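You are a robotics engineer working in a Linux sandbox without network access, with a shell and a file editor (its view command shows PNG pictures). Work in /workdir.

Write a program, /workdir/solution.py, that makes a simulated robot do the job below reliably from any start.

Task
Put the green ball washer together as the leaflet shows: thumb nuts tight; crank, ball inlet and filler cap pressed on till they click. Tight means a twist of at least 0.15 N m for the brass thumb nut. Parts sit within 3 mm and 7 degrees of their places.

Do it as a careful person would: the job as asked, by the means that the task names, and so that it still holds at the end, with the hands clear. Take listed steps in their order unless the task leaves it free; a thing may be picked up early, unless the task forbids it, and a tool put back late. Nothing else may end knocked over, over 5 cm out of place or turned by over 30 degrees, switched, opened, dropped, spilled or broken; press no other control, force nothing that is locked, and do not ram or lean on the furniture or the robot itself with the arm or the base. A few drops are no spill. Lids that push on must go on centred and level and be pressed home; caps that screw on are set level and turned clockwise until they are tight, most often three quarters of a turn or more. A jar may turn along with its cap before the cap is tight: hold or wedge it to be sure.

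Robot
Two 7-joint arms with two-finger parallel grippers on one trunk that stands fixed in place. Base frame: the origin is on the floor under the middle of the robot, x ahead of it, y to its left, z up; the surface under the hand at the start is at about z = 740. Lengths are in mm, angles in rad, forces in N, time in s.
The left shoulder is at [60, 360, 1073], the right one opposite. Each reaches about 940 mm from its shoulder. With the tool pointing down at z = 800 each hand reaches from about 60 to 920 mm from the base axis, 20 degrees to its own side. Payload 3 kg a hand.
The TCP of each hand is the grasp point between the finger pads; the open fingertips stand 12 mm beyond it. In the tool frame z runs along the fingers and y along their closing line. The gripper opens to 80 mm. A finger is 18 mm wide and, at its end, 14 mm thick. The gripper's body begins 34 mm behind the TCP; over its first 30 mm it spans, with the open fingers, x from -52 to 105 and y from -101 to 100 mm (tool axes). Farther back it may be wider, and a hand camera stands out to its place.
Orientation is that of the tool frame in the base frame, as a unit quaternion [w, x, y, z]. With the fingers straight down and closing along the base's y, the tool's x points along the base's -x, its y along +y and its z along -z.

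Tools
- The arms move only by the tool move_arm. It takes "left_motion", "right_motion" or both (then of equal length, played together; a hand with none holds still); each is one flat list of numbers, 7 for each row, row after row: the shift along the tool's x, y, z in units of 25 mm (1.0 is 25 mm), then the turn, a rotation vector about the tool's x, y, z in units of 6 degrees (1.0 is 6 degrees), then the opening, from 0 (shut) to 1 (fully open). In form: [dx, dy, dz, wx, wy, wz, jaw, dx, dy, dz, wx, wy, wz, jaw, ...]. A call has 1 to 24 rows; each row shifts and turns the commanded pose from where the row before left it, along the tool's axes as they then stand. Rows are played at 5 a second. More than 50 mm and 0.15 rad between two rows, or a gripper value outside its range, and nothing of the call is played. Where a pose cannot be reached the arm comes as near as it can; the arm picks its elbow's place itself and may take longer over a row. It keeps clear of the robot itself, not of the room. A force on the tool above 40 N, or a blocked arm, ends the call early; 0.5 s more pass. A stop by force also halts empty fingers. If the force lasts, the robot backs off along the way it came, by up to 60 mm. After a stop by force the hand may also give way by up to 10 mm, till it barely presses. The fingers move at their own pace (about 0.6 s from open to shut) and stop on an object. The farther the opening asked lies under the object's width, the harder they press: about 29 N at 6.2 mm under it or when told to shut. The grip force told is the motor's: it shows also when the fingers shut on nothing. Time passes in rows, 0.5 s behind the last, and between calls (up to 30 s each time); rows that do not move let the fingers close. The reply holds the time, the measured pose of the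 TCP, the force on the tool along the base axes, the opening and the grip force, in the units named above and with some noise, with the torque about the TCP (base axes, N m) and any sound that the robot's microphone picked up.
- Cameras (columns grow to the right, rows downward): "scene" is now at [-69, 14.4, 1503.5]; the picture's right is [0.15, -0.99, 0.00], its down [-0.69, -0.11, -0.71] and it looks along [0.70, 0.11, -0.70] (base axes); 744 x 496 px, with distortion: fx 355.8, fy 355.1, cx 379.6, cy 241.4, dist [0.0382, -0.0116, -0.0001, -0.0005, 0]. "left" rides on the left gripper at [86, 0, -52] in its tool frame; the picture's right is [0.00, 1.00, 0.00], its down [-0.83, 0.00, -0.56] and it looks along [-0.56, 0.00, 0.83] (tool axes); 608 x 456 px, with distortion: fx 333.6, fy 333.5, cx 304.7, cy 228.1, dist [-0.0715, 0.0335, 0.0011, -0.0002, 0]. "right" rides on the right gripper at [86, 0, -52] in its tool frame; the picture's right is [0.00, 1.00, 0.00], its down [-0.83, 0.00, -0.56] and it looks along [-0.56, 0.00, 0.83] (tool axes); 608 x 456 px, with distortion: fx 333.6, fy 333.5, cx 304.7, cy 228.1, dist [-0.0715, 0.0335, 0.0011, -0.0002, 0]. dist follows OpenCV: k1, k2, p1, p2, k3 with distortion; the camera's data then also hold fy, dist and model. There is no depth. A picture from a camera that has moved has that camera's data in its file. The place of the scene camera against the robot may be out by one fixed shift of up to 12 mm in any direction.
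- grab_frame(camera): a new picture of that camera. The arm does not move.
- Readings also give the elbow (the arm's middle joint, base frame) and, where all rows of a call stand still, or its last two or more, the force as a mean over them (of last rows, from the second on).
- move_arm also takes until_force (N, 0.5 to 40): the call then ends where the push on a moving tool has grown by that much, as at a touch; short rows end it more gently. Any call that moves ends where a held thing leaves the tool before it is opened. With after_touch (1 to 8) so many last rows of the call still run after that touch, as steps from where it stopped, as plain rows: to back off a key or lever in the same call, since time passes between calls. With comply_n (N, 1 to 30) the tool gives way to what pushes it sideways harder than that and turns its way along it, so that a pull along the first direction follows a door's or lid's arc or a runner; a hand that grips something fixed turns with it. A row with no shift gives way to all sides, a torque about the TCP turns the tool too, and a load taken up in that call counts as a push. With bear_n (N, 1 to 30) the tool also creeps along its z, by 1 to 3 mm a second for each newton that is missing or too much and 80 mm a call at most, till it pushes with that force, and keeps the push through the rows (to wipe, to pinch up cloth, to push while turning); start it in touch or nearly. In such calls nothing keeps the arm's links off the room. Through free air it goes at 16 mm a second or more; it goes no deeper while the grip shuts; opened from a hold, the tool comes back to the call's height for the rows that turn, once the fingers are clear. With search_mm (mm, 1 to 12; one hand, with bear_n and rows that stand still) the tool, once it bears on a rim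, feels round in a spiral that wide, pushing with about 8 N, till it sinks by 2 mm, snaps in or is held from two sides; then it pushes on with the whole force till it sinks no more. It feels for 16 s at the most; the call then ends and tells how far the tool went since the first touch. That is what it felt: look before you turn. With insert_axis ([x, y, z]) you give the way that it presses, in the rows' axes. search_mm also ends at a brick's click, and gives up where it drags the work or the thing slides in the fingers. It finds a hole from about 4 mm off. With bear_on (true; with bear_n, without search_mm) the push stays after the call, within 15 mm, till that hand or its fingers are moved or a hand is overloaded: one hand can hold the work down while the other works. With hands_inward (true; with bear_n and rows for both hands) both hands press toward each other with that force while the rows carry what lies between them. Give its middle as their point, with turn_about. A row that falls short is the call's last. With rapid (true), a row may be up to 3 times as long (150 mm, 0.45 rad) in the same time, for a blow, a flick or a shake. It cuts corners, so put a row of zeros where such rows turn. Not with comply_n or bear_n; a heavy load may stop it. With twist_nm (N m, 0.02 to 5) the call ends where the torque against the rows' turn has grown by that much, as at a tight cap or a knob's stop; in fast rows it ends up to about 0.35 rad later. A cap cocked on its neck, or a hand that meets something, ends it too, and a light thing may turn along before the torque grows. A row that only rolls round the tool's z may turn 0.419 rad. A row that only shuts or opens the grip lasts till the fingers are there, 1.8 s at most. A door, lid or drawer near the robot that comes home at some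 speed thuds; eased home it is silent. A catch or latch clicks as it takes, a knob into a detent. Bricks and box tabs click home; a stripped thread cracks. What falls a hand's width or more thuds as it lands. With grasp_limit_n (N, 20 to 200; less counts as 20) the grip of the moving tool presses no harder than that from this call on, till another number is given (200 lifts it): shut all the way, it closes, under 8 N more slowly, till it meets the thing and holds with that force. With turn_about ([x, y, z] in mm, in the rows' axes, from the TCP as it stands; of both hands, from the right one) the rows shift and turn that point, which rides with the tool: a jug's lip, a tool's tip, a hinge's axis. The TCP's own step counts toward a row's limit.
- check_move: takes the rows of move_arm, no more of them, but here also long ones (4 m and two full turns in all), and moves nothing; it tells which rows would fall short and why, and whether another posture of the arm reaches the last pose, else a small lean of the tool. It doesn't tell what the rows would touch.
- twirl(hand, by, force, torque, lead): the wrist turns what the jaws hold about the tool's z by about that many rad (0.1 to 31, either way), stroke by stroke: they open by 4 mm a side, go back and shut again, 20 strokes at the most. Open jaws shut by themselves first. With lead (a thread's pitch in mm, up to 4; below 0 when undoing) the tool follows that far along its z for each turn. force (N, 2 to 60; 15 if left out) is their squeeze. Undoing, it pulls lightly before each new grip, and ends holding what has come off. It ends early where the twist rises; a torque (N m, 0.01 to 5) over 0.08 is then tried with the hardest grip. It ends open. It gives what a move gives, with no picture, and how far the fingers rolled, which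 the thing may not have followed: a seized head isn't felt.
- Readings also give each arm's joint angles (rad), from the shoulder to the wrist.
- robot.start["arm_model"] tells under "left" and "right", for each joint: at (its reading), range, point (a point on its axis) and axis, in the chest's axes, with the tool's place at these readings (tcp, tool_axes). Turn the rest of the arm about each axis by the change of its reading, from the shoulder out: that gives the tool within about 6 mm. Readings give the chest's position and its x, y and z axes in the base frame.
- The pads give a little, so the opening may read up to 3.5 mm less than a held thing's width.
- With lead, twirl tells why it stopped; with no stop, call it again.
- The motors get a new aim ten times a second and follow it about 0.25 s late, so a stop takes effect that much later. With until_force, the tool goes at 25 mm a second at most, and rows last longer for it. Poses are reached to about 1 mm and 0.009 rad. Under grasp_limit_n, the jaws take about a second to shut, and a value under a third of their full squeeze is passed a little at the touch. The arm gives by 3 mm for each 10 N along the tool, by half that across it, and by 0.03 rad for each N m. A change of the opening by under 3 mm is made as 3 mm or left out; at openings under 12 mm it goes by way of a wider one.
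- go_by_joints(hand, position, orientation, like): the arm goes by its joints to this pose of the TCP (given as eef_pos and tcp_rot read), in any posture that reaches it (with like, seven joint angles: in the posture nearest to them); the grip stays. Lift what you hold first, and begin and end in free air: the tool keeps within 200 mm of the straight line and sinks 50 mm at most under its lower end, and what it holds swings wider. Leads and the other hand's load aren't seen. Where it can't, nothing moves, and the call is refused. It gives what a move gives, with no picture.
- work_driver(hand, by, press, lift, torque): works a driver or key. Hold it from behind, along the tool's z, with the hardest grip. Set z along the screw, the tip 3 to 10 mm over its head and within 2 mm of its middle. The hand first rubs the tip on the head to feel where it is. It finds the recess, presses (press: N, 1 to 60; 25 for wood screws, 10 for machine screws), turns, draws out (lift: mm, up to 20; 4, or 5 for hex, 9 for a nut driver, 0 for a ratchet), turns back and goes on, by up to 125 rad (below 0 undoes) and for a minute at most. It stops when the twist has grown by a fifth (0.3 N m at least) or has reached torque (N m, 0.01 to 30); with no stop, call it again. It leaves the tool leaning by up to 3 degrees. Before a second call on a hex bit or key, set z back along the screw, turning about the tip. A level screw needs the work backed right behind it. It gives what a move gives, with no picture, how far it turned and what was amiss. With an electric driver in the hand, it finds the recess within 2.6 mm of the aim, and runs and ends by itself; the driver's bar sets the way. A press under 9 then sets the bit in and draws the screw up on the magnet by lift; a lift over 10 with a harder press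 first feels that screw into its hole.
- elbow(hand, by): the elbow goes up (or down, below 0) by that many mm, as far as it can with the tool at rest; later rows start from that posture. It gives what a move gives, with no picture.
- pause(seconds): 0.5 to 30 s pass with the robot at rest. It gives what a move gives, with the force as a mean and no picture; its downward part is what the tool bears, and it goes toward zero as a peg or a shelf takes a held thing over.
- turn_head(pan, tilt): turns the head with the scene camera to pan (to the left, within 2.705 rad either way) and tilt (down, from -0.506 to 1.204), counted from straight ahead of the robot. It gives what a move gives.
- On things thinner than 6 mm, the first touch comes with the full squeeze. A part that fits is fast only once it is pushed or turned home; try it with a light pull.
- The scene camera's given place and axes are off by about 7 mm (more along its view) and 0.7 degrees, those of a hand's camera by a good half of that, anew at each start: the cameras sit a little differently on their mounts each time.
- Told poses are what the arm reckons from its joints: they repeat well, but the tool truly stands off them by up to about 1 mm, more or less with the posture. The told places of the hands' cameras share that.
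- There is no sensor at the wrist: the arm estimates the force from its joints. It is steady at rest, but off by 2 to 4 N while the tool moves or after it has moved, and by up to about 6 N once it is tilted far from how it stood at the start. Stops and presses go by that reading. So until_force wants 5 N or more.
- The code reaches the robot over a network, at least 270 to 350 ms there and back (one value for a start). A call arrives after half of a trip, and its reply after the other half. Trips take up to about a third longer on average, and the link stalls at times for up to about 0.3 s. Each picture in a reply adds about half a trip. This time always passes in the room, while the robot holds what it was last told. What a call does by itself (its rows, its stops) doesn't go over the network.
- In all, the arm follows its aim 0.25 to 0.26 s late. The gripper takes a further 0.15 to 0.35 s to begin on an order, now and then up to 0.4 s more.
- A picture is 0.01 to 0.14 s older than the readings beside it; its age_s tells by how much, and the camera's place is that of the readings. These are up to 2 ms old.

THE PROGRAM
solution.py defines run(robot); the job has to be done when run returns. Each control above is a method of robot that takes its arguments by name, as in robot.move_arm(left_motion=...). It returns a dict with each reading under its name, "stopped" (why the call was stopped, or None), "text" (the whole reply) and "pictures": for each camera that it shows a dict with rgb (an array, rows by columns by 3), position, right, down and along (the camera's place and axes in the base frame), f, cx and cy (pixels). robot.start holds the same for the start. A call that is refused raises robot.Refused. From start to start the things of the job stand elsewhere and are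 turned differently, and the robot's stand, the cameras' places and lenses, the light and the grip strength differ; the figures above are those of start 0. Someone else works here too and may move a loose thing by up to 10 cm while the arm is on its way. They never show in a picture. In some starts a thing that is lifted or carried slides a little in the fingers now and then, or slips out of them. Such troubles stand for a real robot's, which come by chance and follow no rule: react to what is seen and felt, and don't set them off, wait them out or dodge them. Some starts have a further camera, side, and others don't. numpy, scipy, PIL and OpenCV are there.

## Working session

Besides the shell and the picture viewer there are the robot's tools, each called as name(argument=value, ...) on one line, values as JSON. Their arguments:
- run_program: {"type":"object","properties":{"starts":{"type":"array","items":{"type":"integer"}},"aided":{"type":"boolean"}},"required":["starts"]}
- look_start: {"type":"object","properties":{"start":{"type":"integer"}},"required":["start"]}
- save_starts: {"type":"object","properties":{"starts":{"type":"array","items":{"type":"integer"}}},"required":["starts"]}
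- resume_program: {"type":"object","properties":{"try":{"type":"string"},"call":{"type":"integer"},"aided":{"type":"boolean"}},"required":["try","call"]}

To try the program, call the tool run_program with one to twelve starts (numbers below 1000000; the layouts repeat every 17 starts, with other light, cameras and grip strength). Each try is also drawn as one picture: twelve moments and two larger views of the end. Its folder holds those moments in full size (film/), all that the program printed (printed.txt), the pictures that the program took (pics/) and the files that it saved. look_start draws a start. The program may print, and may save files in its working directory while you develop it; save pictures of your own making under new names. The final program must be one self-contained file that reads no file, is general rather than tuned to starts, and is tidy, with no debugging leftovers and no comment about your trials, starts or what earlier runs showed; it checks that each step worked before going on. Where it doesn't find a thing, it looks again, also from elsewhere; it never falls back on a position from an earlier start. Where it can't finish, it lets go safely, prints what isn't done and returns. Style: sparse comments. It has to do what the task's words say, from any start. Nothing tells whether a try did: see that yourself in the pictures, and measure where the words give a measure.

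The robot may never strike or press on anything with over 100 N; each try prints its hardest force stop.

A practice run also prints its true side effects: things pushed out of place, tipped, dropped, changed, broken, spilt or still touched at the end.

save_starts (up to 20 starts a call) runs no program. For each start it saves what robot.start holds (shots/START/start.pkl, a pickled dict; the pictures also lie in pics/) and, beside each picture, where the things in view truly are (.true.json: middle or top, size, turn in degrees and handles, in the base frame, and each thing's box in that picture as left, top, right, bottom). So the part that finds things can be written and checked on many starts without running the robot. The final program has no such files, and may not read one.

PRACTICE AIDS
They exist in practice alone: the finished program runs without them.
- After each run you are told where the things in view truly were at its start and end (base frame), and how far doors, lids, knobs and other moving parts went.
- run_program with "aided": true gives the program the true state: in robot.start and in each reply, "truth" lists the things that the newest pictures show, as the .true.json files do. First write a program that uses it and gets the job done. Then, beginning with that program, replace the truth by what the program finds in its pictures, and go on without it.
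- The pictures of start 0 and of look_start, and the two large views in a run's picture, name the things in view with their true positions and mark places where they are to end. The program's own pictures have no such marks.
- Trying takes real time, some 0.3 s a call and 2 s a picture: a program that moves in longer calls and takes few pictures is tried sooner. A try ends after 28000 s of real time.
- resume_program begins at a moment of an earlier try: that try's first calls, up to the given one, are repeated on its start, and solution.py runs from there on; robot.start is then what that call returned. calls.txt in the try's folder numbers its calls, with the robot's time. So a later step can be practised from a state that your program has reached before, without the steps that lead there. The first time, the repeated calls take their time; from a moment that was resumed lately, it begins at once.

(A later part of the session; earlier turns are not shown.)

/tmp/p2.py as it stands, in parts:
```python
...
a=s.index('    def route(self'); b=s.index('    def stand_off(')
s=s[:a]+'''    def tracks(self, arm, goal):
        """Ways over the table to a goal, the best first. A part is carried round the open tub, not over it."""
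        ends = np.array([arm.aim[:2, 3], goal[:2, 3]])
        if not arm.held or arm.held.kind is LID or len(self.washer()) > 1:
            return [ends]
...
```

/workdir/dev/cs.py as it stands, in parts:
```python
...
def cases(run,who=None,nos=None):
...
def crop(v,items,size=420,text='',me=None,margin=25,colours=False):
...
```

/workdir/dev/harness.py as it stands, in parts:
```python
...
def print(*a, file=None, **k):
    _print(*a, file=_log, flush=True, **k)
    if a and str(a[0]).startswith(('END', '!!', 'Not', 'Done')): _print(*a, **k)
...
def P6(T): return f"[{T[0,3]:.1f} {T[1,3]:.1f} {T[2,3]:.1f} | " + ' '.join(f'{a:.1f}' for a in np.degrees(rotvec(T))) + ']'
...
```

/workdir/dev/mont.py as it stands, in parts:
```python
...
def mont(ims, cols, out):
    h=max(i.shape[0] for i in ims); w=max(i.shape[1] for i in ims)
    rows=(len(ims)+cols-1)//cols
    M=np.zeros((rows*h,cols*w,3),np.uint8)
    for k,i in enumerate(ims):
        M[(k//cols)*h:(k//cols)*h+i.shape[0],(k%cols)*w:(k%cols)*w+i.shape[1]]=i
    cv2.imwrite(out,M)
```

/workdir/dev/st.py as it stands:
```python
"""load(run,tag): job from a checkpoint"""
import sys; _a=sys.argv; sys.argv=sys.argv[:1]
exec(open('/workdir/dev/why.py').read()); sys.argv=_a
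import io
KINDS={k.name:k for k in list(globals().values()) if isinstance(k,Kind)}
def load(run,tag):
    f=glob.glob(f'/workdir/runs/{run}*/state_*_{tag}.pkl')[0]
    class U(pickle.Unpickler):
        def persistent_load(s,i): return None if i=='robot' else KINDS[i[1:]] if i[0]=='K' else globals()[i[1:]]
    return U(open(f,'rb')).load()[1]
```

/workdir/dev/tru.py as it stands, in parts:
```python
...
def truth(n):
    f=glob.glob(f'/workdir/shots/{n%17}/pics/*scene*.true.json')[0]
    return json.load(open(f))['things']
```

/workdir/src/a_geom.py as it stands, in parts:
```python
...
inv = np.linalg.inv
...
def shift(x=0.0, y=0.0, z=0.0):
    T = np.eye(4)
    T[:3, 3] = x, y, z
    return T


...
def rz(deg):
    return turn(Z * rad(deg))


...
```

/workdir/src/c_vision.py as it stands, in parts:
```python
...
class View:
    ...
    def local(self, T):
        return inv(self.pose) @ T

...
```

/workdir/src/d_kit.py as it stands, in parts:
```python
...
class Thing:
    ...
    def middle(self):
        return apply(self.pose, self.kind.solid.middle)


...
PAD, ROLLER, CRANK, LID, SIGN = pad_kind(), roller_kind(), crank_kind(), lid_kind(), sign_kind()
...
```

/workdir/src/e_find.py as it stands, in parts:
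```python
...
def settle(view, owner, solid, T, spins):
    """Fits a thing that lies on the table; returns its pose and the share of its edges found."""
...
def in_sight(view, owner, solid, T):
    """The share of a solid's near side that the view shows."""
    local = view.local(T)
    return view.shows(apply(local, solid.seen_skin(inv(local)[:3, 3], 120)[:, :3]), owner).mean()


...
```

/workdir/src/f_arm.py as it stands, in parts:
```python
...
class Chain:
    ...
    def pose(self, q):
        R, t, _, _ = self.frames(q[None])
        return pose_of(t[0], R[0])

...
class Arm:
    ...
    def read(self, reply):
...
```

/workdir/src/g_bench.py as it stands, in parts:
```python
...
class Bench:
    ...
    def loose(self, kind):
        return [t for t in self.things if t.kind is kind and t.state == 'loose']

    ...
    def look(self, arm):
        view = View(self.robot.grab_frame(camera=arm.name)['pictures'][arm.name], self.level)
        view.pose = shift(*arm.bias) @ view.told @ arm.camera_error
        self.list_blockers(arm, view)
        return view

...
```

run_program(starts=[137,132,141,128,114,142,143,144,146,147,150,152])

```text
start 137: the program ran to its end; ended at 488 s after 194 calls; force stops 0; side effects: none; picture: runs/033_start137/film.png
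truly, at the start (base frame, mm): blue brush pad middle [877.0, 169.0, 770.0], turned -96.0 degrees; white lower bearing middle [659.0, -81.0, 748.0], turned -62.0 degrees; black upper bearing middle [660.0, -266.0, 756.0], turned -126.0 degrees; blue brush pad middle [878.0, 291.0, 770.0], turned -78.0 degrees; white lower bearing middle [686.0, -185.0, 748.0], turned -78.0 degrees; black upper bearing middle [764.0, -255.0, 756.0], turned -92.0 degrees; cream brush roller middle [841.0, -225.0, 772.0], turned 3.0 degrees; green washer lid middle [694.0, 253.0, 752.0], turned -92.0 degrees; white flag sign middle [825.0, 429.0, 780.0], turned -61.0 degrees; red-handled crank middle [566.0, -126.0, 750.0], turned -29.0 degrees; brass thumb nut middle [587.0, -208.0, 746.0], turned -86.0 degrees; brass thumb nut middle [554.0, -291.0, 746.0], turned -68.0 degrees; brass thumb nut middle [633.0, -200.0, 746.0], turned -102.0 degrees; brass thumb nut middle [766.0, -219.0, 746.0], turned -79.0 degrees; yellow ball inlet middle [620.0, 387.0, 755.0], turned -59.0 degrees; blue filler cap middle [734.0, 405.0, 750.0], turned -64.0 degrees
truly, at the end (base frame, mm): blue brush pad middle [644.0, 50.0, 809.0], turned 89.0 degrees; white lower bearing middle [720.0, 102.0, 800.0], turned -89.0 degrees; black upper bearing middle [660.0, -266.0, 756.0], turned -126.0 degrees; blue brush pad middle [796.0, 50.0, 809.0], turned -90.0 degrees; white lower bearing middle [720.0, -3.0, 800.0], turned -90.0 degrees; black upper bearing middle [764.0, -255.0, 756.0], turned -92.0 degrees; cream brush roller middle [721.0, 39.0, 807.0], turned -179.0 degrees; green washer lid middle [694.0, 253.0, 752.0], turned -92.0 degrees; white flag sign middle [825.0, 428.0, 780.0], turned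 -62.0 degrees; red-handled crank middle [566.0, -126.0, 750.0], turned -29.0 degrees; brass thumb nut middle [587.0, -208.0, 746.0], turned -86.0 degrees; brass thumb nut middle [554.0, -291.0, 746.0], turned -68.0 degrees; brass thumb nut middle [633.0, -200.0, 746.0], turned -102.0 degrees; brass thumb nut middle [766.0, -219.0, 746.0], turned -79.0 degrees; yellow ball inlet middle [620.0, 387.0, 755.0], turned -59.0 degrees; blue filler cap middle [734.0, 405.0, 750.0], turned -64.0 degrees
Not fitted ['right upper bearing', 'left upper bearing', 'crank', 'lid', 'near right thumb nut', 'near left thumb nut', 'far left thumb nut', 'far right thumb nut', 'filler cap', 'ball inlet', 'sign'] unsure []
TROUBLES ['the roller does not sit right'] {'STOPOVER': 2, 'SEARCHED': 2}
END calls 194 robot time 487 real 675 cpu 47

start 132: the program ran to its end; ended at 509 s after 205 calls; force stops 0; side effects: none; picture: runs/033_start132/film.png
truly, at the start (base frame, mm): blue brush pad middle [882.0, 211.0, 770.0], turned -99.0 degrees; white lower bearing middle [704.0, -115.0, 748.0], turned -87.0 degrees; black upper bearing middle [709.0, -207.0, 756.0], turned -114.0 degrees; blue brush pad middle [792.0, 210.0, 770.0], turned -117.0 degrees; white lower bearing middle [713.0, -146.0, 748.0], turned -91.0 degrees; black upper bearing middle [696.0, -336.0, 756.0], turned -64.0 degrees; cream brush roller middle [823.0, -164.0, 772.0], turned 20.0 degrees; green washer lid middle [660.0, 219.0, 752.0], turned -85.0 degrees; white flag sign middle [795.0, 432.0, 780.0], turned -94.0 degrees; red-handled crank middle [629.0, -111.0, 750.0], turned 3.0 degrees; brass thumb nut middle [528.0, -158.0, 746.0], turned -87.0 degrees; brass thumb nut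 middle [568.0, -287.0, 746.0], turned -119.0 degrees; brass thumb nut middle [579.0, -191.0, 746.0], turned -77.0 degrees; brass thumb nut middle [639.0, -274.0, 746.0], turned -90.0 degrees; yellow ball inlet middle [721.0, 446.0, 755.0], turned -87.0 degrees; blue filler cap middle [809.0, 326.0, 750.0], turned -116.0 degrees
truly, at the end (base frame, mm): blue brush pad middle [796.0, 50.0, 809.0], turned -89.0 degrees; black upper bearing middle [709.0, -207.0, 756.0], turned -114.0 degrees; black upper bearing middle [696.0, -336.0, 756.0], turned -64.0 degrees; cream brush roller middle [719.0, 38.0, 807.0], turned 0.0 degrees; green washer lid middle [660.0, 219.0, 752.0], turned -85.0 degrees; white flag sign middle [795.0, 432.0, 780.0], turned -94.0 degrees; red-handled crank middle [629.0, -111.0, 750.0], turned 3.0 degrees; brass thumb nut middle [528.0, -158.0, 746.0], turned -87.0 degrees; brass thumb nut middle [568.0, -287.0, 746.0], turned -119.0 degrees; brass thumb nut middle [579.0, -191.0, 746.0], turned -77.0 degrees; brass thumb nut middle [639.0, -274.0, 746.0], turned -90.0 degrees; yellow ball inlet middle [721.0, 446.0, 755.0], turned -87.0 degrees; blue filler cap middle [809.0, 326.0, 750.0], turned -116.0 degrees
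Not fitted ['right upper bearing', 'left upper bearing', 'crank', 'lid', 'near right thumb nut', 'near left thumb nut', 'far left thumb nut', 'far right thumb nut', 'filler cap', 'ball inlet', 'sign'] unsure []
TROUBLES ['the fingers missed the lower bearing'] {'STOPOVER': 2, 'SEARCHED': 1, 'LOST': 1}
END calls 205 robot time 508 real 664 cpu 69

start 141: the program ran to its end; ended at 385 s after 161 calls; force stops 0; side effects: none; picture: runs/033_start141/film.png
truly, at the start (base frame, mm): blue brush pad middle [804.0, 170.0, 770.0], turned -121.0 degrees; white lower bearing middle [726.0, -82.0, 748.0], turned -83.0 degrees; black upper bearing middle [785.0, -235.0, 756.0], turned -112.0 degrees; blue brush pad middle [790.0, 262.0, 770.0], turned -116.0 degrees; white lower bearing middle [701.0, -182.0, 748.0], turned -93.0 degrees; black upper bearing middle [747.0, -332.0, 756.0], turned -83.0 degrees; cream brush roller middle [845.0, -127.0, 772.0], turned -23.0 degrees; green washer lid middle [625.0, 217.0, 752.0], turned -87.0 degrees; white flag sign middle [916.0, 259.0, 780.0], turned -84.0 degrees; red-handled crank middle [622.0, -72.0, 750.0], turned -16.0 degrees; brass thumb nut middle [584.0, -215.0, 746.0], turned -101.0 degrees; brass thumb nut middle [648.0, -330.0, 746.0], turned -94.0 degrees; brass thumb nut middle [649.0, -170.0, 746.0], turned -53.0 degrees; brass thumb nut middle [540.0, -126.0, 746.0], turned -98.0 degrees; yellow ball inlet middle [630.0, 347.0, 755.0], turned -83.0 degrees; blue filler cap middle [777.0, 358.0, 750.0], turned -95.0 degrees
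truly, at the end (base frame, mm): blue brush pad middle [644.0, 50.0, 809.0], turned 90.0 degrees; white lower bearing middle [720.0, 103.0, 800.0], turned -90.0 degrees; black upper bearing middle [785.0, -235.0, 756.0], turned -112.0 degrees; blue brush pad middle [796.0, 50.0, 809.0], turned -90.0 degrees; white lower bearing middle [720.0, -3.0, 800.0], turned -90.0 degrees; black upper bearing middle [747.0, -332.0, 756.0], turned -83.0 degrees; cream brush roller middle [721.0, 40.0, 807.0], turned 180.0 degrees; green washer lid middle [625.0, 217.0, 752.0], turned -87.0 degrees; white flag sign middle [912.0, 258.0, 780.0], turned -84.0 degrees; red-handled crank middle [622.0, -72.0, 750.0], turned -16.0 degrees; brass thumb nut middle [584.0, -215.0, 746.0], turned -101.0 degrees; brass thumb nut middle [648.0, -330.0, 746.0], turned -94.0 degrees; brass thumb nut middle [649.0, -170.0, 746.0], turned -53.0 degrees; brass thumb nut middle [540.0, -126.0, 746.0], turned -98.0 degrees; yellow ball inlet middle [630.0, 347.0, 755.0], turned -83.0 degrees; blue filler cap middle [777.0, 358.0, 750.0], turned -95.0 degrees
Not fitted ['right upper bearing', 'left upper bearing', 'crank', 'lid', 'near right thumb nut', 'near left thumb nut', 'far left thumb nut', 'far right thumb nut', 'filler cap', 'ball inlet', 'sign'] unsure []
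TROUBLES [] {'STOPOVER': 1, 'SEARCHED': 1, 'SLID': 2}
END calls 161 robot time 385 real 520 cpu 39

start 128: the program ran to its end; ended at 404 s after 174 calls; force stops 0; side effects: none; picture: runs/033_start128/film.png
truly, at the start (base frame, mm): blue brush pad middle [775.0, 278.0, 770.0], turned -115.0 degrees; white lower bearing middle [757.0, 32.0, 748.0], turned -125.0 degrees; black upper bearing middle [726.0, -139.0, 756.0], turned -76.0 degrees; blue brush pad middle [806.0, 361.0, 770.0], turned -91.0 degrees; white lower bearing middle [743.0, -32.0, 748.0], turned -123.0 degrees; black upper bearing middle [592.0, -172.0, 756.0], turned -58.0 degrees; cream brush roller middle [859.0, -30.0, 772.0], turned -7.0 degrees; green washer lid middle [625.0, 342.0, 752.0], turned -94.0 degrees; white flag sign middle [827.0, 498.0, 780.0], turned -86.0 degrees; red-handled crank middle [622.0, 1.0, 750.0], turned -4.0 degrees; brass thumb nut middle [567.0, -88.0, 746.0], turned -91.0 degrees; brass thumb nut middle [632.0, -218.0, 746.0], turned -57.0 degrees; brass thumb nut middle [669.0, -89.0, 746.0], turned -88.0 degrees; brass thumb nut middle [592.0, -126.0, 746.0], turned -87.0 degrees; yellow ball inlet middle [629.0, 489.0, 755.0], turned -100.0 degrees; blue filler cap middle [729.0, 455.0, 750.0], turned -82.0 degrees
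truly, at the end (base frame, mm): blue brush pad middle [645.0, 150.0, 809.0], turned 90.0 degrees; white lower bearing middle [720.0, 203.0, 800.0], turned -90.0 degrees; black upper bearing middle [726.0, -139.0, 756.0], turned -76.0 degrees; blue brush pad middle [796.0, 150.0, 809.0], turned -89.0 degrees; white lower bearing middle [720.0, 98.0, 800.0], turned -90.0 degrees; black upper bearing middle [592.0, -172.0, 756.0], turned -58.0 degrees; cream brush roller middle [720.0, 140.0, 807.0], turned 0.0 degrees; green washer lid middle [625.0, 342.0, 752.0], turned -94.0 degrees; white flag sign middle [826.0, 498.0, 780.0], turned -86.0 degrees; red-handled crank middle [622.0, 1.0, 750.0], turned -4.0 degrees; brass thumb nut middle [567.0, -88.0, 746.0], turned -91.0 degrees; brass thumb nut middle [632.0, -218.0, 746.0], turned -57.0 degrees; brass thumb nut middle [669.0, -89.0, 746.0], turned -88.0 degrees; brass thumb nut middle [592.0, -126.0, 746.0], turned -87.0 degrees; yellow ball inlet middle [629.0, 489.0, 755.0], turned -100.0 degrees; blue filler cap middle [729.0, 455.0, 750.0], turned -82.0 degrees
Not fitted ['right upper bearing', 'left upper bearing', 'crank', 'lid', 'near right thumb nut', 'near left thumb nut', 'far left thumb nut', 'far right thumb nut', 'filler cap', 'ball inlet', 'sign'] unsure []
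TROUBLES [] {'STOPOVER': 2, 'SEARCHED': 1, 'PUSHED': 1, 'LOST': 1}
END calls 174 robot time 403 real 553 cpu 38

start 114: the program ran to its end; ended at 505 s after 208 calls; force stops 0; side effects: none; picture: runs/033_start114/film.png
truly, at the start (base frame, mm): blue brush pad middle [888.0, 253.0, 770.0], turned -80.0 degrees; white lower bearing middle [857.0, 32.0, 748.0], turned -115.0 degrees; black upper bearing middle [715.0, -134.0, 756.0], turned -70.0 degrees; blue brush pad middle [829.0, 382.0, 770.0], turned -118.0 degrees; white lower bearing middle [760.0, 20.0, 748.0], turned -72.0 degrees; black upper bearing middle [684.0, -182.0, 756.0], turned -87.0 degrees; cream brush roller middle [822.0, -113.0, 772.0], turned -25.0 degrees; green washer lid middle [681.0, 335.0, 752.0], turned -91.0 degrees; white flag sign middle [799.0, 516.0, 780.0], turned -111.0 degrees; red-handled crank middle [598.0, -11.0, 750.0], turned -31.0 degrees; brass thumb nut middle [587.0, -116.0, 746.0], turned -70.0 degrees; brass thumb nut middle [664.0, -235.0, 746.0], turned -112.0 degrees; brass thumb nut middle [650.0, -110.0, 746.0], turned -97.0 degrees; brass thumb nut middle [610.0, -177.0, 746.0], turned -110.0 degrees; yellow ball inlet middle [588.0, 467.0, 755.0], turned -94.0 degrees; blue filler cap middle [662.0, 449.0, 750.0], turned -109.0 degrees
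truly, at the end (base frame, mm): blue brush pad middle [643.0, 153.0, 809.0], turned 90.0 degrees; white lower bearing middle [720.0, 205.0, 800.0], turned 90.0 degrees; black upper bearing middle [715.0, -134.0, 756.0], turned -70.0 degrees; blue brush pad middle [794.0, 151.0, 809.0], turned -90.0 degrees; white lower bearing middle [718.0, 99.0, 800.0], turned -91.0 degrees; black upper bearing middle [684.0, -182.0, 756.0], turned -87.0 degrees; cream brush roller middle [718.0, 142.0, 807.0], turned -1.0 degrees; green washer lid middle [681.0, 335.0, 752.0], turned -91.0 degrees; white flag sign middle [799.0, 517.0, 780.0], turned -111.0 degrees; red-handled crank middle [598.0, -11.0, 750.0], turned -31.0 degrees; brass thumb nut middle [587.0, -116.0, 746.0], turned -70.0 degrees; brass thumb nut middle [664.0, -235.0, 746.0], turned -112.0 degrees; brass thumb nut middle [650.0, -110.0, 746.0], turned -97.0 degrees; brass thumb nut middle [610.0, -177.0, 746.0], turned -110.0 degrees; yellow ball inlet middle [588.0, 467.0, 755.0], turned -94.0 degrees; blue filler cap middle [662.0, 449.0, 750.0], turned -109.0 degrees
Not fitted ['right upper bearing', 'left upper bearing', 'crank', 'lid', 'near right thumb nut', 'near left thumb nut', 'far left thumb nut', 'far right thumb nut', 'filler cap', 'ball inlet', 'sign'] unsure []
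TROUBLES [] {'STOPOVER': 3, 'SHOVE': 2, 'SEARCHED': 2, 'SLID': 1}
END calls 208 robot time 504 real 719 cpu 49

start 142: the program ran to its end; ended at 435 s after 173 calls; force stops 1, the hardest at 40 N; side effects: none; picture: runs/033_start142/film.png
truly, at the start (base frame, mm): blue brush pad middle [849.0, 194.0, 770.0], turned -91.0 degrees; white lower bearing middle [763.0, -49.0, 748.0], turned -91.0 degrees; black upper bearing middle [784.0, -264.0, 756.0], turned -103.0 degrees; blue brush pad middle [809.0, 316.0, 770.0], turned -125.0 degrees; white lower bearing middle [657.0, -208.0, 748.0], turned -86.0 degrees; black upper bearing middle [713.0, -226.0, 756.0], turned -76.0 degrees; cream brush roller middle [856.0, -138.0, 772.0], turned -24.0 degrees; green washer lid middle [660.0, 244.0, 752.0], turned -92.0 degrees; white flag sign middle [903.0, 339.0, 780.0], turned -112.0 degrees; red-handled crank middle [572.0, -109.0, 750.0], turned 26.0 degrees; brass thumb nut middle [671.0, -145.0, 746.0], turned -107.0 degrees; brass thumb nut middle [594.0, -308.0, 746.0], turned -81.0 degrees; brass thumb nut middle [545.0, -193.0, 746.0], turned -75.0 degrees; brass thumb nut middle [597.0, -182.0, 746.0], turned -92.0 degrees; yellow ball inlet middle [558.0, 384.0, 755.0], turned -66.0 degrees; blue filler cap middle [790.0, 428.0, 750.0], turned -67.0 degrees
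truly, at the end (base frame, mm): blue brush pad middle [796.0, 50.0, 809.0], turned -90.0 degrees; white lower bearing middle [720.0, 102.0, 800.0], turned -90.0 degrees; black upper bearing middle [784.0, -264.0, 756.0], turned -103.0 degrees; white lower bearing middle [720.0, -3.0, 800.0], turned -90.0 degrees; black upper bearing middle [713.0, -226.0, 756.0], turned -76.0 degrees; cream brush roller middle [720.0, 39.0, 807.0], turned -180.0 degrees; green washer lid middle [660.0, 244.0, 752.0], turned -92.0 degrees; white flag sign middle [905.0, 339.0, 780.0], turned -112.0 degrees; red-handled crank middle [572.0, -109.0, 750.0], turned 26.0 degrees; brass thumb nut middle [671.0, -145.0, 746.0], turned -107.0 degrees; brass thumb nut middle [594.0, -308.0, 746.0], turned -81.0 degrees; brass thumb nut middle [545.0, -193.0, 746.0], turned -75.0 degrees; brass thumb nut middle [597.0, -182.0, 746.0], turned -92.0 degrees; yellow ball inlet middle [558.0, 384.0, 755.0], turned -66.0 degrees; blue filler cap middle [790.0, 428.0, 750.0], turned -67.0 degrees
Not fitted ['right upper bearing', 'left upper bearing', 'crank', 'lid', 'near right thumb nut', 'near left thumb nut', 'far left thumb nut', 'far right thumb nut', 'filler cap', 'ball inlet', 'sign'] unsure []
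TROUBLES ['the fingers missed the lower bearing'] {'STOPOVER': 3, 'SEARCHED': 2, 'LOST': 1}
END calls 173 robot time 435 real 577 cpu 52

start 143: the program ran to its end; ended at 434 s after 176 calls; force stops 0; side effects: none; picture: runs/033_start143/film.png
truly, at the start (base frame, mm): blue brush pad middle [846.0, 264.0, 770.0], turned -90.0 degrees; white lower bearing middle [741.0, 23.0, 748.0], turned -103.0 degrees; black upper bearing middle [722.0, -137.0, 756.0], turned -61.0 degrees; blue brush pad middle [849.0, 384.0, 770.0], turned -105.0 degrees; white lower bearing middle [781.0, -16.0, 748.0], turned -97.0 degrees; black upper bearing middle [660.0, -195.0, 756.0], turned -104.0 degrees; cream brush roller middle [796.0, -129.0, 772.0], turned 5.0 degrees; green washer lid middle [690.0, 332.0, 752.0], turned -92.0 degrees; white flag sign middle [848.0, 515.0, 780.0], turned -112.0 degrees; red-handled crank middle [607.0, 19.0, 750.0], turned 23.0 degrees; brass thumb nut middle [544.0, -106.0, 746.0], turned -64.0 degrees; brass thumb nut middle [585.0, -216.0, 746.0], turned -107.0 degrees; brass thumb nut middle [630.0, -126.0, 746.0], turned -92.0 degrees; brass thumb nut middle [655.0, -84.0, 746.0], turned -128.0 degrees; yellow ball inlet middle [613.0, 467.0, 755.0], turned -107.0 degrees; blue filler cap middle [776.0, 477.0, 750.0], turned -115.0 degrees
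truly, at the end (base frame, mm): blue brush pad middle [795.0, 150.0, 809.0], turned -90.0 degrees; white lower bearing middle [720.0, 98.0, 800.0], turned -90.0 degrees; black upper bearing middle [722.0, -137.0, 756.0], turned -61.0 degrees; blue brush pad middle [644.0, 150.0, 809.0], turned 91.0 degrees; white lower bearing middle [720.0, 203.0, 800.0], turned -90.0 degrees; black upper bearing middle [660.0, -195.0, 756.0], turned -104.0 degrees; cream brush roller middle [719.0, 139.0, 807.0], turned 0.0 degrees; green washer lid middle [690.0, 332.0, 752.0], turned -92.0 degrees; white flag sign middle [848.0, 514.0, 780.0], turned -113.0 degrees; red-handled crank middle [607.0, 19.0, 750.0], turned 23.0 degrees; brass thumb nut middle [544.0, -106.0, 746.0], turned -64.0 degrees; brass thumb nut middle [585.0, -216.0, 746.0], turned -107.0 degrees; brass thumb nut middle [630.0, -126.0, 746.0], turned -92.0 degrees; brass thumb nut middle [655.0, -84.0, 746.0], turned -128.0 degrees; yellow ball inlet middle [613.0, 467.0, 755.0], turned -107.0 degrees; blue filler cap middle [776.0, 477.0, 750.0], turned -115.0 degrees
Not fitted ['right upper bearing', 'left upper bearing', 'crank', 'lid', 'near right thumb nut', 'near left thumb nut', 'far left thumb nut', 'far right thumb nut', 'filler cap', 'ball inlet', 'sign'] unsure []
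TROUBLES [] {'STOPOVER': 2, 'SEARCHED': 2, 'SLID': 1}
END calls 176 robot time 434 real 595 cpu 52

start 144: the program ran to its end; ended at 334 s after 145 calls; force stops 0; side effects: none; picture: runs/033_start144/film.png
truly, at the start (base frame, mm): blue brush pad middle [823.0, 194.0, 770.0], turned -88.0 degrees; white lower bearing middle [656.0, -65.0, 748.0], turned -60.0 degrees; black upper bearing middle [659.0, -242.0, 756.0], turned -85.0 degrees; blue brush pad middle [862.0, 250.0, 770.0], turned -86.0 degrees; white lower bearing middle [715.0, -166.0, 748.0], turned -103.0 degrees; black upper bearing middle [819.0, -300.0, 756.0], turned -112.0 degrees; cream brush roller middle [804.0, -168.0, 772.0], turned 13.0 degrees; green washer lid middle [662.0, 224.0, 752.0], turned -81.0 degrees; white flag sign middle [806.0, 405.0, 780.0], turned -89.0 degrees; red-handled crank middle [624.0, -140.0, 750.0], turned -15.0 degrees; brass thumb nut middle [562.0, -202.0, 746.0], turned -80.0 degrees; brass thumb nut middle [636.0, -308.0, 746.0], turned -112.0 degrees; brass thumb nut middle [549.0, -145.0, 746.0], turned -65.0 degrees; brass thumb nut middle [580.0, -281.0, 746.0], turned -119.0 degrees; yellow ball inlet middle [568.0, 401.0, 755.0], turned -112.0 degrees; blue filler cap middle [656.0, 367.0, 750.0], turned -83.0 degrees
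truly, at the end (base frame, mm): black upper bearing middle [659.0, -242.0, 756.0], turned -85.0 degrees; blue brush pad middle [796.0, 49.0, 809.0], turned -91.0 degrees; black upper bearing middle [819.0, -300.0, 756.0], turned -112.0 degrees; cream brush roller middle [720.0, 39.0, 807.0], turned 0.0 degrees; green washer lid middle [662.0, 224.0, 752.0], turned -81.0 degrees; white flag sign middle [720.0, 207.0, 747.0], turned -169.0 degrees; red-handled crank middle [624.0, -140.0, 750.0], turned -15.0 degrees; brass thumb nut middle [562.0, -202.0, 746.0], turned -80.0 degrees; brass thumb nut middle [636.0, -308.0, 746.0], turned -112.0 degrees; brass thumb nut middle [549.0, -145.0, 746.0], turned -65.0 degrees; brass thumb nut middle [580.0, -281.0, 746.0], turned -119.0 degrees; yellow ball inlet middle [568.0, 401.0, 755.0], turned -112.0 degrees; blue filler cap middle [656.0, 367.0, 750.0], turned -83.0 degrees
Not fitted ['right upper bearing', 'left upper bearing', 'crank', 'lid', 'near right thumb nut', 'near left thumb nut', 'far left thumb nut', 'far right thumb nut', 'filler cap', 'ball inlet', 'sign'] unsure []
TROUBLES ['there is no room to take the brush pad', 'the sign slipped out of the fingers'] {'SEARCHED': 3, 'SLID': 1}
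END calls 145 robot time 334 real 459 cpu 29

start 146: the program ran to its end; ended at 385 s after 159 calls; force stops 0; side effects: none; picture: runs/033_start146/film.png
truly, at the start (base frame, mm): blue brush pad middle [869.0, 178.0, 770.0], turned -109.0 degrees; white lower bearing middle [713.0, -72.0, 748.0], turned -99.0 degrees; black upper bearing middle [717.0, -235.0, 756.0], turned -98.0 degrees; blue brush pad middle [797.0, 330.0, 770.0], turned -70.0 degrees; white lower bearing middle [722.0, -184.0, 748.0], turned -118.0 degrees; black upper bearing middle [805.0, -315.0, 756.0], turned -92.0 degrees; cream brush roller middle [823.0, -200.0, 772.0], turned -35.0 degrees; green washer lid middle [624.0, 246.0, 752.0], turned -89.0 degrees; white flag sign middle [801.0, 419.0, 780.0], turned -65.0 degrees; red-handled crank middle [635.0, -118.0, 750.0], turned -13.0 degrees; brass thumb nut middle [533.0, -165.0, 746.0], turned -80.0 degrees; brass thumb nut middle [601.0, -292.0, 746.0], turned -76.0 degrees; brass thumb nut middle [667.0, -224.0, 746.0], turned -68.0 degrees; brass thumb nut middle [581.0, -226.0, 746.0], turned -72.0 degrees; yellow ball inlet middle [629.0, 391.0, 755.0], turned -69.0 degrees; blue filler cap middle [711.0, 358.0, 750.0], turned -79.0 degrees
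truly, at the end (base frame, mm): black upper bearing middle [717.0, -235.0, 756.0], turned -98.0 degrees; blue brush pad middle [795.0, 49.0, 809.0], turned -90.0 degrees; white lower bearing middle [720.0, -3.0, 800.0], turned -90.0 degrees; black upper bearing middle [805.0, -315.0, 756.0], turned -92.0 degrees; cream brush roller middle [720.0, 39.0, 807.0], turned 179.0 degrees; green washer lid middle [624.0, 246.0, 752.0], turned -89.0 degrees; white flag sign middle [713.0, 187.0, 747.0], turned -83.0 degrees; red-handled crank middle [635.0, -118.0, 750.0], turned -13.0 degrees; brass thumb nut middle [533.0, -165.0, 746.0], turned -80.0 degrees; brass thumb nut middle [601.0, -292.0, 746.0], turned -76.0 degrees; brass thumb nut middle [667.0, -224.0, 746.0], turned -68.0 degrees; brass thumb nut middle [581.0, -226.0, 746.0], turned -72.0 degrees; yellow ball inlet middle [629.0, 391.0, 755.0], turned -69.0 degrees; blue filler cap middle [711.0, 358.0, 750.0], turned -79.0 degrees
Not fitted ['right upper bearing', 'left upper bearing', 'crank', 'lid', 'near right thumb nut', 'near left thumb nut', 'far left thumb nut', 'far right thumb nut', 'filler cap', 'ball inlet', 'sign'] unsure []
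TROUBLES ['the sign slipped out of the fingers'] {'STOPOVER': 1, 'SEARCHED': 2}
END calls 159 robot time 385 real 523 cpu 44

start 147: the program ran to its end; ended at 452 s after 186 calls; force stops 0; side effects: none; picture: runs/033_start147/film.png
truly, at the start (base frame, mm): blue brush pad middle [824.0, 177.0, 770.0], turned -86.0 degrees; white lower bearing middle [824.0, -56.0, 748.0], turned -93.0 degrees; black upper bearing middle [660.0, -244.0, 756.0], turned -84.0 degrees; blue brush pad middle [874.0, 286.0, 770.0], turned -56.0 degrees; white lower bearing middle [644.0, -170.0, 748.0], turned -111.0 degrees; black upper bearing middle [778.0, -286.0, 756.0], turned -108.0 degrees; cream brush roller middle [815.0, -178.0, 772.0], turned -14.0 degrees; green washer lid middle [687.0, 215.0, 752.0], turned -87.0 degrees; white flag sign middle [825.0, 410.0, 780.0], turned -120.0 degrees; red-handled crank middle [638.0, -102.0, 750.0], turned -30.0 degrees; brass thumb nut middle [538.0, -83.0, 746.0], turned -89.0 degrees; brass thumb nut middle [595.0, -204.0, 746.0], turned -55.0 degrees; brass thumb nut middle [535.0, -147.0, 746.0], turned -86.0 degrees; brass thumb nut middle [636.0, -286.0, 746.0], turned -63.0 degrees; yellow ball inlet middle [573.0, 400.0, 755.0], turned -105.0 degrees; blue filler cap middle [648.0, 406.0, 750.0], turned -100.0 degrees
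truly, at the end (base frame, mm): blue brush pad middle [644.0, 50.0, 809.0], turned 90.0 degrees; white lower bearing middle [720.0, 103.0, 800.0], turned -90.0 degrees; black upper bearing middle [660.0, -244.0, 756.0], turned -84.0 degrees; blue brush pad middle [796.0, 50.0, 809.0], turned -90.0 degrees; white lower bearing middle [720.0, -2.0, 800.0], turned -90.0 degrees; black upper bearing middle [778.0, -286.0, 756.0], turned -108.0 degrees; cream brush roller middle [719.0, 39.0, 807.0], turned 0.0 degrees; green washer lid middle [687.0, 215.0, 752.0], turned -87.0 degrees; white flag sign middle [826.0, 411.0, 780.0], turned -120.0 degrees; red-handled crank middle [638.0, -102.0, 750.0], turned -30.0 degrees; brass thumb nut middle [538.0, -83.0, 746.0], turned -89.0 degrees; brass thumb nut middle [595.0, -204.0, 746.0], turned -55.0 degrees; brass thumb nut middle [535.0, -147.0, 746.0], turned -86.0 degrees; brass thumb nut middle [636.0, -286.0, 746.0], turned -63.0 degrees; yellow ball inlet middle [573.0, 400.0, 755.0], turned -105.0 degrees; blue filler cap middle [648.0, 406.0, 750.0], turned -100.0 degrees
Not fitted ['right upper bearing', 'left upper bearing', 'crank', 'lid', 'near right thumb nut', 'near left thumb nut', 'far left thumb nut', 'far right thumb nut', 'filler cap', 'ball inlet', 'sign'] unsure []
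TROUBLES ['the fingers missed the lower bearing'] {'STOPOVER': 3, 'SEARCHED': 3, 'SLID': 1, 'LOST': 1}
END calls 186 robot time 452 real 635 cpu 45

start 150: the program ran to its end; ended at 382 s after 163 calls; force stops 0; side effects: none; picture: runs/033_start150/film.png
truly, at the start (base frame, mm): blue brush pad middle [839.0, 268.0, 770.0], turned -106.0 degrees; white lower bearing middle [805.0, 45.0, 748.0], turned -58.0 degrees; black upper bearing middle [657.0, -136.0, 756.0], turned -115.0 degrees; blue brush pad middle [844.0, 435.0, 770.0], turned -107.0 degrees; white lower bearing middle [720.0, -83.0, 748.0], turned -102.0 degrees; black upper bearing middle [712.0, -158.0, 756.0], turned -90.0 degrees; cream brush roller middle [789.0, -107.0, 772.0], turned -4.0 degrees; green washer lid middle [698.0, 336.0, 752.0], turned -93.0 degrees; white flag sign middle [766.0, 505.0, 780.0], turned -105.0 degrees; red-handled crank middle [586.0, -46.0, 750.0], turned 1.0 degrees; brass thumb nut middle [657.0, -7.0, 746.0], turned -85.0 degrees; brass thumb nut middle [580.0, -118.0, 746.0], turned -69.0 degrees; brass thumb nut middle [662.0, -54.0, 746.0], turned -69.0 degrees; brass thumb nut middle [564.0, -183.0, 746.0], turned -61.0 degrees; yellow ball inlet middle [627.0, 514.0, 755.0], turned -71.0 degrees; blue filler cap middle [703.0, 455.0, 750.0], turned -89.0 degrees
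truly, at the end (base frame, mm): black upper bearing middle [657.0, -136.0, 756.0], turned -115.0 degrees; blue brush pad middle [796.0, 149.0, 809.0], turned -89.0 degrees; black upper bearing middle [712.0, -158.0, 756.0], turned -90.0 degrees; cream brush roller middle [721.0, 139.0, 807.0], turned -180.0 degrees; green washer lid middle [698.0, 336.0, 752.0], turned -93.0 degrees; white flag sign middle [766.0, 505.0, 780.0], turned -105.0 degrees; red-handled crank middle [586.0, -46.0, 750.0], turned 1.0 degrees; brass thumb nut middle [657.0, -7.0, 746.0], turned -85.0 degrees; brass thumb nut middle [580.0, -118.0, 746.0], turned -69.0 degrees; brass thumb nut middle [662.0, -54.0, 746.0], turned -69.0 degrees; brass thumb nut middle [564.0, -183.0, 746.0], turned -61.0 degrees; yellow ball inlet middle [627.0, 514.0, 755.0], turned -71.0 degrees; blue filler cap middle [703.0, 455.0, 750.0], turned -89.0 degrees; wooden sign holder middle [766.0, 505.0, 750.0], turned -105.0 degrees
Not fitted ['right upper bearing', 'left upper bearing', 'crank', 'lid', 'near right thumb nut', 'near left thumb nut', 'far left thumb nut', 'far right thumb nut', 'filler cap', 'ball inlet', 'sign'] unsure []
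TROUBLES [] {'STOPOVER': 1, 'SEARCHED': 1, 'SLID': 4}
END calls 163 robot time 382 real 503 cpu 38

start 152: the program ran to its end; ended at 349 s after 151 calls; force stops 0; side effects: none; picture: runs/033_start152/film.png
truly, at the start (base frame, mm): blue brush pad middle [883.0, 207.0, 770.0], turned -96.0 degrees; white lower bearing middle [581.0, -15.0, 748.0], turned -92.0 degrees; black upper bearing middle [788.0, -134.0, 756.0], turned -67.0 degrees; blue brush pad middle [856.0, 280.0, 770.0], turned -112.0 degrees; white lower bearing middle [727.0, -140.0, 748.0], turned -69.0 degrees; black upper bearing middle [701.0, -281.0, 756.0], turned -59.0 degrees; cream brush roller middle [806.0, -245.0, 772.0], turned -18.0 degrees; green washer lid middle [698.0, 224.0, 752.0], turned -84.0 degrees; white flag sign middle [791.0, 390.0, 780.0], turned -59.0 degrees; red-handled crank middle [581.0, -86.0, 750.0], turned -24.0 degrees; brass thumb nut middle [652.0, -92.0, 746.0], turned -75.0 degrees; brass thumb nut middle [547.0, -173.0, 746.0], turned -84.0 degrees; brass thumb nut middle [602.0, -196.0, 746.0], turned -57.0 degrees; brass thumb nut middle [598.0, -286.0, 746.0], turned -57.0 degrees; yellow ball inlet middle [581.0, 404.0, 755.0], turned -92.0 degrees; blue filler cap middle [717.0, 429.0, 750.0], turned -91.0 degrees
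truly, at the end (base frame, mm): blue brush pad middle [645.0, 51.0, 809.0], turned 91.0 degrees; white lower bearing middle [720.0, 102.0, 800.0], turned -89.0 degrees; black upper bearing middle [788.0, -134.0, 756.0], turned -67.0 degrees; blue brush pad middle [795.0, 50.0, 809.0], turned -91.0 degrees; white lower bearing middle [720.0, -3.0, 800.0], turned -90.0 degrees; black upper bearing middle [701.0, -281.0, 756.0], turned -59.0 degrees; cream brush roller middle [719.0, 40.0, 807.0], turned 0.0 degrees; green washer lid middle [698.0, 224.0, 752.0], turned -84.0 degrees; white flag sign middle [792.0, 390.0, 780.0], turned -59.0 degrees; red-handled crank middle [581.0, -86.0, 750.0], turned -24.0 degrees; brass thumb nut middle [652.0, -92.0, 746.0], turned -75.0 degrees; brass thumb nut middle [547.0, -173.0, 746.0], turned -84.0 degrees; brass thumb nut middle [602.0, -196.0, 746.0], turned -57.0 degrees; brass thumb nut middle [598.0, -286.0, 746.0], turned -57.0 degrees; yellow ball inlet middle [581.0, 404.0, 755.0], turned -92.0 degrees; blue filler cap middle [717.0, 429.0, 750.0], turned -91.0 degrees
Not fitted ['right upper bearing', 'left upper bearing', 'crank', 'lid', 'near right thumb nut', 'near left thumb nut', 'far left thumb nut', 'far right thumb nut', 'filler cap', 'ball inlet', 'sign'] unsure []
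TROUBLES [] {'SEARCHED': 3}
END calls 151 robot time 349 real 471 cpu 30
```

```bash
cd /workdir; python3 dev/sum.py 033 'pad|roller|signtest' 250; grep -n 'force\|40 N' runs/033_start142/log.txt | grep -v "until_force': [0-9.]*} *$" | grep -v TOUCH | cut -c1-300
```

```text
== far brush pad
   114 Lw50 r20/32.9 S[-1.02 02 15.56] =1.77 [0.3 0.4 0.6 | 0.3 -0.2 -0.1] [0.93 0.66 0.98 0.81]
   128 Lw50 r18/33.5 S[0.14 04 15.01] =1.7 [0.1 0.2 2.6 | 0.2 0.3 0.2] [0.9 0.84 1. 0.87] PUSHED [0.54 09 1.4 ] =1.66 [0.3 0.3 0.8 | -0.4 -0.1 1.1] [0.94 0.86 1.02 0.78]
   132 Lw50 r16/16.6 =1.61 [0.1 0.2 1.4 | 0.2 0.3 -0.1] [0.83 0.67 0.94 0.78]
   137 Lw50 r16/33.8 S[-0.41 0.13 12.18] =1.87 [0.4 0.1 0.5 | 0.1 0 0.2] [0.95 0.73 0.91 0.78]
   141 Lw50 r18/33.7 S[0.27 0.14 13.11] =1.67 [0.3 -0.4 1.0 | 0 -0.6 0.1] [0.89 0.68 0.82 0.64]
   142 Lw50 r18/34.2 S[-0.14 0.85 13.54] =1.76 [0.3 0.5 0.9 | 0.1 -0.3 0] [0.9 0.7 0.87 0.82]
   143 Lw50 r18/34.0 S[-0.14 -0.1 13.22] =1.84 [0.4 0.1 0.6 | -0.1 0 0.2] [0.83 0.75 0.89 0.76]
   144 Lw50 r18/31.6 S[0.28 -0.18 13.26] =1.82 [0.4 -0.3 1.1 | 0 0 -0.4] [0.85 0.65 0.75 0.64]
   146 Lw50 r18/34.4 S[-0.3 1.48 13.75] =1.82 [0.2 -0.5 0.5 | 0 -0.1 0] [0.88 0.77 0.86 0.66]
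   147 Lw50 r14/34.9 S[-0.28 -0.76 18.8 ] r14/30.0 S[2.23 0.11 10.69] =1.8 [0.5 0.4 0.5 | 0 -0.2 -0.2] [0.92 0.81 0.93 0.84]
   150 Lw50 r18/19.3 =1.8 [0.3 -0.6 0.9 | 0 -0.3 0.4] [0.85 0.69 0.86 0.69]
   152 Lw50 r18/33.2 S[03 0.27 23.74] =1.77 [0.3 -0.3 0.7 | 0.1 -0.2 -0.4] [0.87 0.68 0.83 0.65]
== near brush pad
   114 Lw50 r18/34.3 S[-0.57 -0.11 13.22] =1.78 [0.2 -0.4 -2.4 | 0.3 0.8 -0.1] [0.75 0.67 0.8 0.69]
   128 Lw4 r18/19.0 =1.5 [0.9 0.1 0.2 | 0.1 0.7 0.3] [0.63 0.57 0.56 0.88]
   132 Lw50 r16/33.0 S[-0.1 0.31 12.92] =1.64 [0.1 -0.4 0.8 | -0.3 -0.1 0.3] [0.8 0.66 0.78 0.62]
   137 Lw50 r16/33.5 S[2.54 -0.23 10.19] =1.72 [0.3 -0.1 0.6 | -0.3 -0.2 -0.5] [0.98 0.97 0.87 0.81]
   141 Lw4 r18/17.9 =1.64 [1.0 0.1 -0.1 | -0.1 0.7 0.1] [0.66 0.49 0.49 0.65]
   142 Lw50 r18/34.3 S[0.32 0.86 14.86] =1.67 [0.4 -0.3 1.9 | -0.2 0.1 0.3] [0.87 0.67 0.78 0.64]
   143 Lw50 r18/17.4 =1.75 [0.3 0 0.5 | -0.3 -0.1 0.3] [0.87 0.81 0.88 0.74]
   144 Lw50 T:there is no room to take the brush p Lw4 r18/16.9 =1.71 [1.0 0 -0.4 | 0.1 1.2 0] [0.7 0.54 0.65 0.67]
   146 Lw50 r18/34.6 S[0.15 0.51 13.56] =1.74 [0.2 0.3 1.9 | 0 0 -0.2] [0.79 0.69 0.78 0.69]
   147 Lw50 r18/33.1 S[2.05 0.77 15.21] =1.74 [0.4 -0.2 1.4 | 0.1 -0.4 -0.1] [0.83 0.7 0.79 0.66]
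   150 Lw4 SLID [-0.1 0.1 -1.1 | 0.1 0.6 0] 1.86 first 1.77 r18/18.3 =1.77 [0.8 0.1 -1.2 | 0.2 -0.3 0.4] [0.77 0.59 0.78 0.76]
   152 Lw50 r16/33.6 S[1.31 0.28 11.11] =1.79 [0.3 -0.6 0.5 | -0.3 0 0.3] [0.91 0.75 0.89 0.68]
== roller
   114 Rw44 r8/7.2 =1.64 [-0.5 -0.2 0.1 | 0.2 0 0.2] [1.51 1.04 1.1 ]
   128 Rw61~ Lw44 r8/7.9 =1.64 [-0.1 0.8 -1.3 | 0.3 0.1 0.5] [1.5 1.07 1.15]
   132 Rw44 r8/8.8 =1.41 [-0.2 -1.1 -1.2 | 0.3 0 -0.4] [1.26 1.04 1.08]
   137 Rw44 r8/8.1 =1.55 [-0.4 -0.7 2.2 | -1.9 -0.1 0.2] [1.36 1.32 1.16] T:the roller does not sit right. Rw51~ Rw44 r8/7.8 =1.55 [0.4 0 -0.7 | 0.4 0 0.8] [1.4 1.12 1.15]
   141 Rw44 SLID [0.1 -0.3 -5.9 | -0.3 7.2 0.3] 1.73 first 1.72 r8/8.0 =1.66 [0.3 0.2 -0.3 | 0.1 -0.1 0] [1.51 1.19 1.19]
   142 Rw44 r8/7.8 =1.57 [-0.2 -0.5 -0.8 | 0.3 -0.1 0.3] [1.42 1.08 1.1 ]
   143 Rw44 r8/7.8 =1.56 [-1.2 -0.5 -1.4 | 0.1 0 0.2] [1.4 0.95 0.92]
   144 Rw44 r8/8.1 =1.56 [0.2 -0.4 -1.3 | 0.2 -0.1 0.3] [1.37 0.99 1.06]
   146 Rw44 r8/8.6 =1.62 [-0.1 -0.5 -0.2 | 0.2 0 -0.6] [1.44 1.14 1.13]
   147 Rw44 r8/8.2 =1.48 [-0.5 -0.6 -1.0 | 0.3 0 -0.1] [1.29 1. 1. ]
   150 Lw44 r8/7.8 =1.6 [0.5 -0.7 -0.7 | 0.3 0 0.2] [1.41 1.1 1.11]
   152 Rw44 r8/8.5 =1.54 [-0.5 0.4 -2.0 | 0.3 -0.1 0.1] [1.33 1.06 1.09]
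== signtest
   114 Lw60 SLID [0.1 0 -0.2 | 0 0.6 0] 1.34 first 1.44
   128 Lw60
   132 
   137 Lw60
   141 Lw60
   142 Lw60
   143 Lw60
   144 Lw60 T:the sign slipped out of the fingers.
   146 Lw60 T:the sign slipped out of the fingers.
   147 Lw60
   150 Lw60
   152 Lw60
120:  #50 126s move l n3 [801.4, 50.1, 851.9] F[-0.5, 1.5, 2.1]  o49.1 g37.3 q3 0.0 {'bear_n': 8, 'search_mm': 3, 'insert_axis': [0.16883645863812732, -0.004251458435204194, 0.9856349097590389]} the left tool went since the first touch: [0.1, 1.0, -20.5] stopped in row 3 (left hand): the force on th
```

```bash
cd /workdir; export OMP_NUM_THREADS=1 OPENBLAS_NUM_THREADS=1; cat > /tmp/p1.py <<'E'
exec(open('/workdir/dev/cs.py').read())
def truepose(st,kind,near):
    nm={'brush pad':'pad','sign':'flag sign'}[kind.name]
    t=min([t for t in truth(st) if nm in t['name']],key=lambda t:np.linalg.norm(near[:2]-t['centre'][:2]))
    return shift(*t['centre'][:2],740+5*(kind is SIGN))@rz(t['yaw']+90)@shift(*-kind.solid.middle[:2])
if __name__=='__main__':
  ims=[]
  for st,no,who,job,arm,seat in cases('033_start13',['observe']):
    b=job.bench
    for t in b.loose(PAD):
        v=b.look(arm); r=np.linalg.norm(t.middle-v.pose[:3,3])
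        if r<140 and in_sight(v,t,PAD.solid,t.pose)>.7 and len(ims)<6:
            T=shift(z=b.level-740)@truepose(st,PAD,t.middle)
            P,sh=settle(v,t,PAD.solid,t.pose,True)
            print(st,no,r,P6(inv(T)@t.pose),P6(inv(T)@P),sh)
            ims.append(crop(v,[(PAD.solid,v.local(T))],500,f'{st} {no}',t))
  mont(ims,3,'/workdir/v/a.png')
E
python3 /tmp/p1.py
```

```text
132 66 130.76099420450583 [-0 2 0|0 0 0] [-1 1 0|0 0 -2] 0.6512200036289155
132 84 131.46334876667277 [-1 2 0|0 0 1] [-1 1 0|0 0 -1] 0.6120799759584102
137 40 131.80310997669068 [-0 -0 0|0 0 0] [-0 -1 0|0 0 -1] 0.6615936851625768
137 59 120.81668012749454 [-1 0 0|0 0 0] [-1 -1 0|0 0 2] 0.5592498180604496
```

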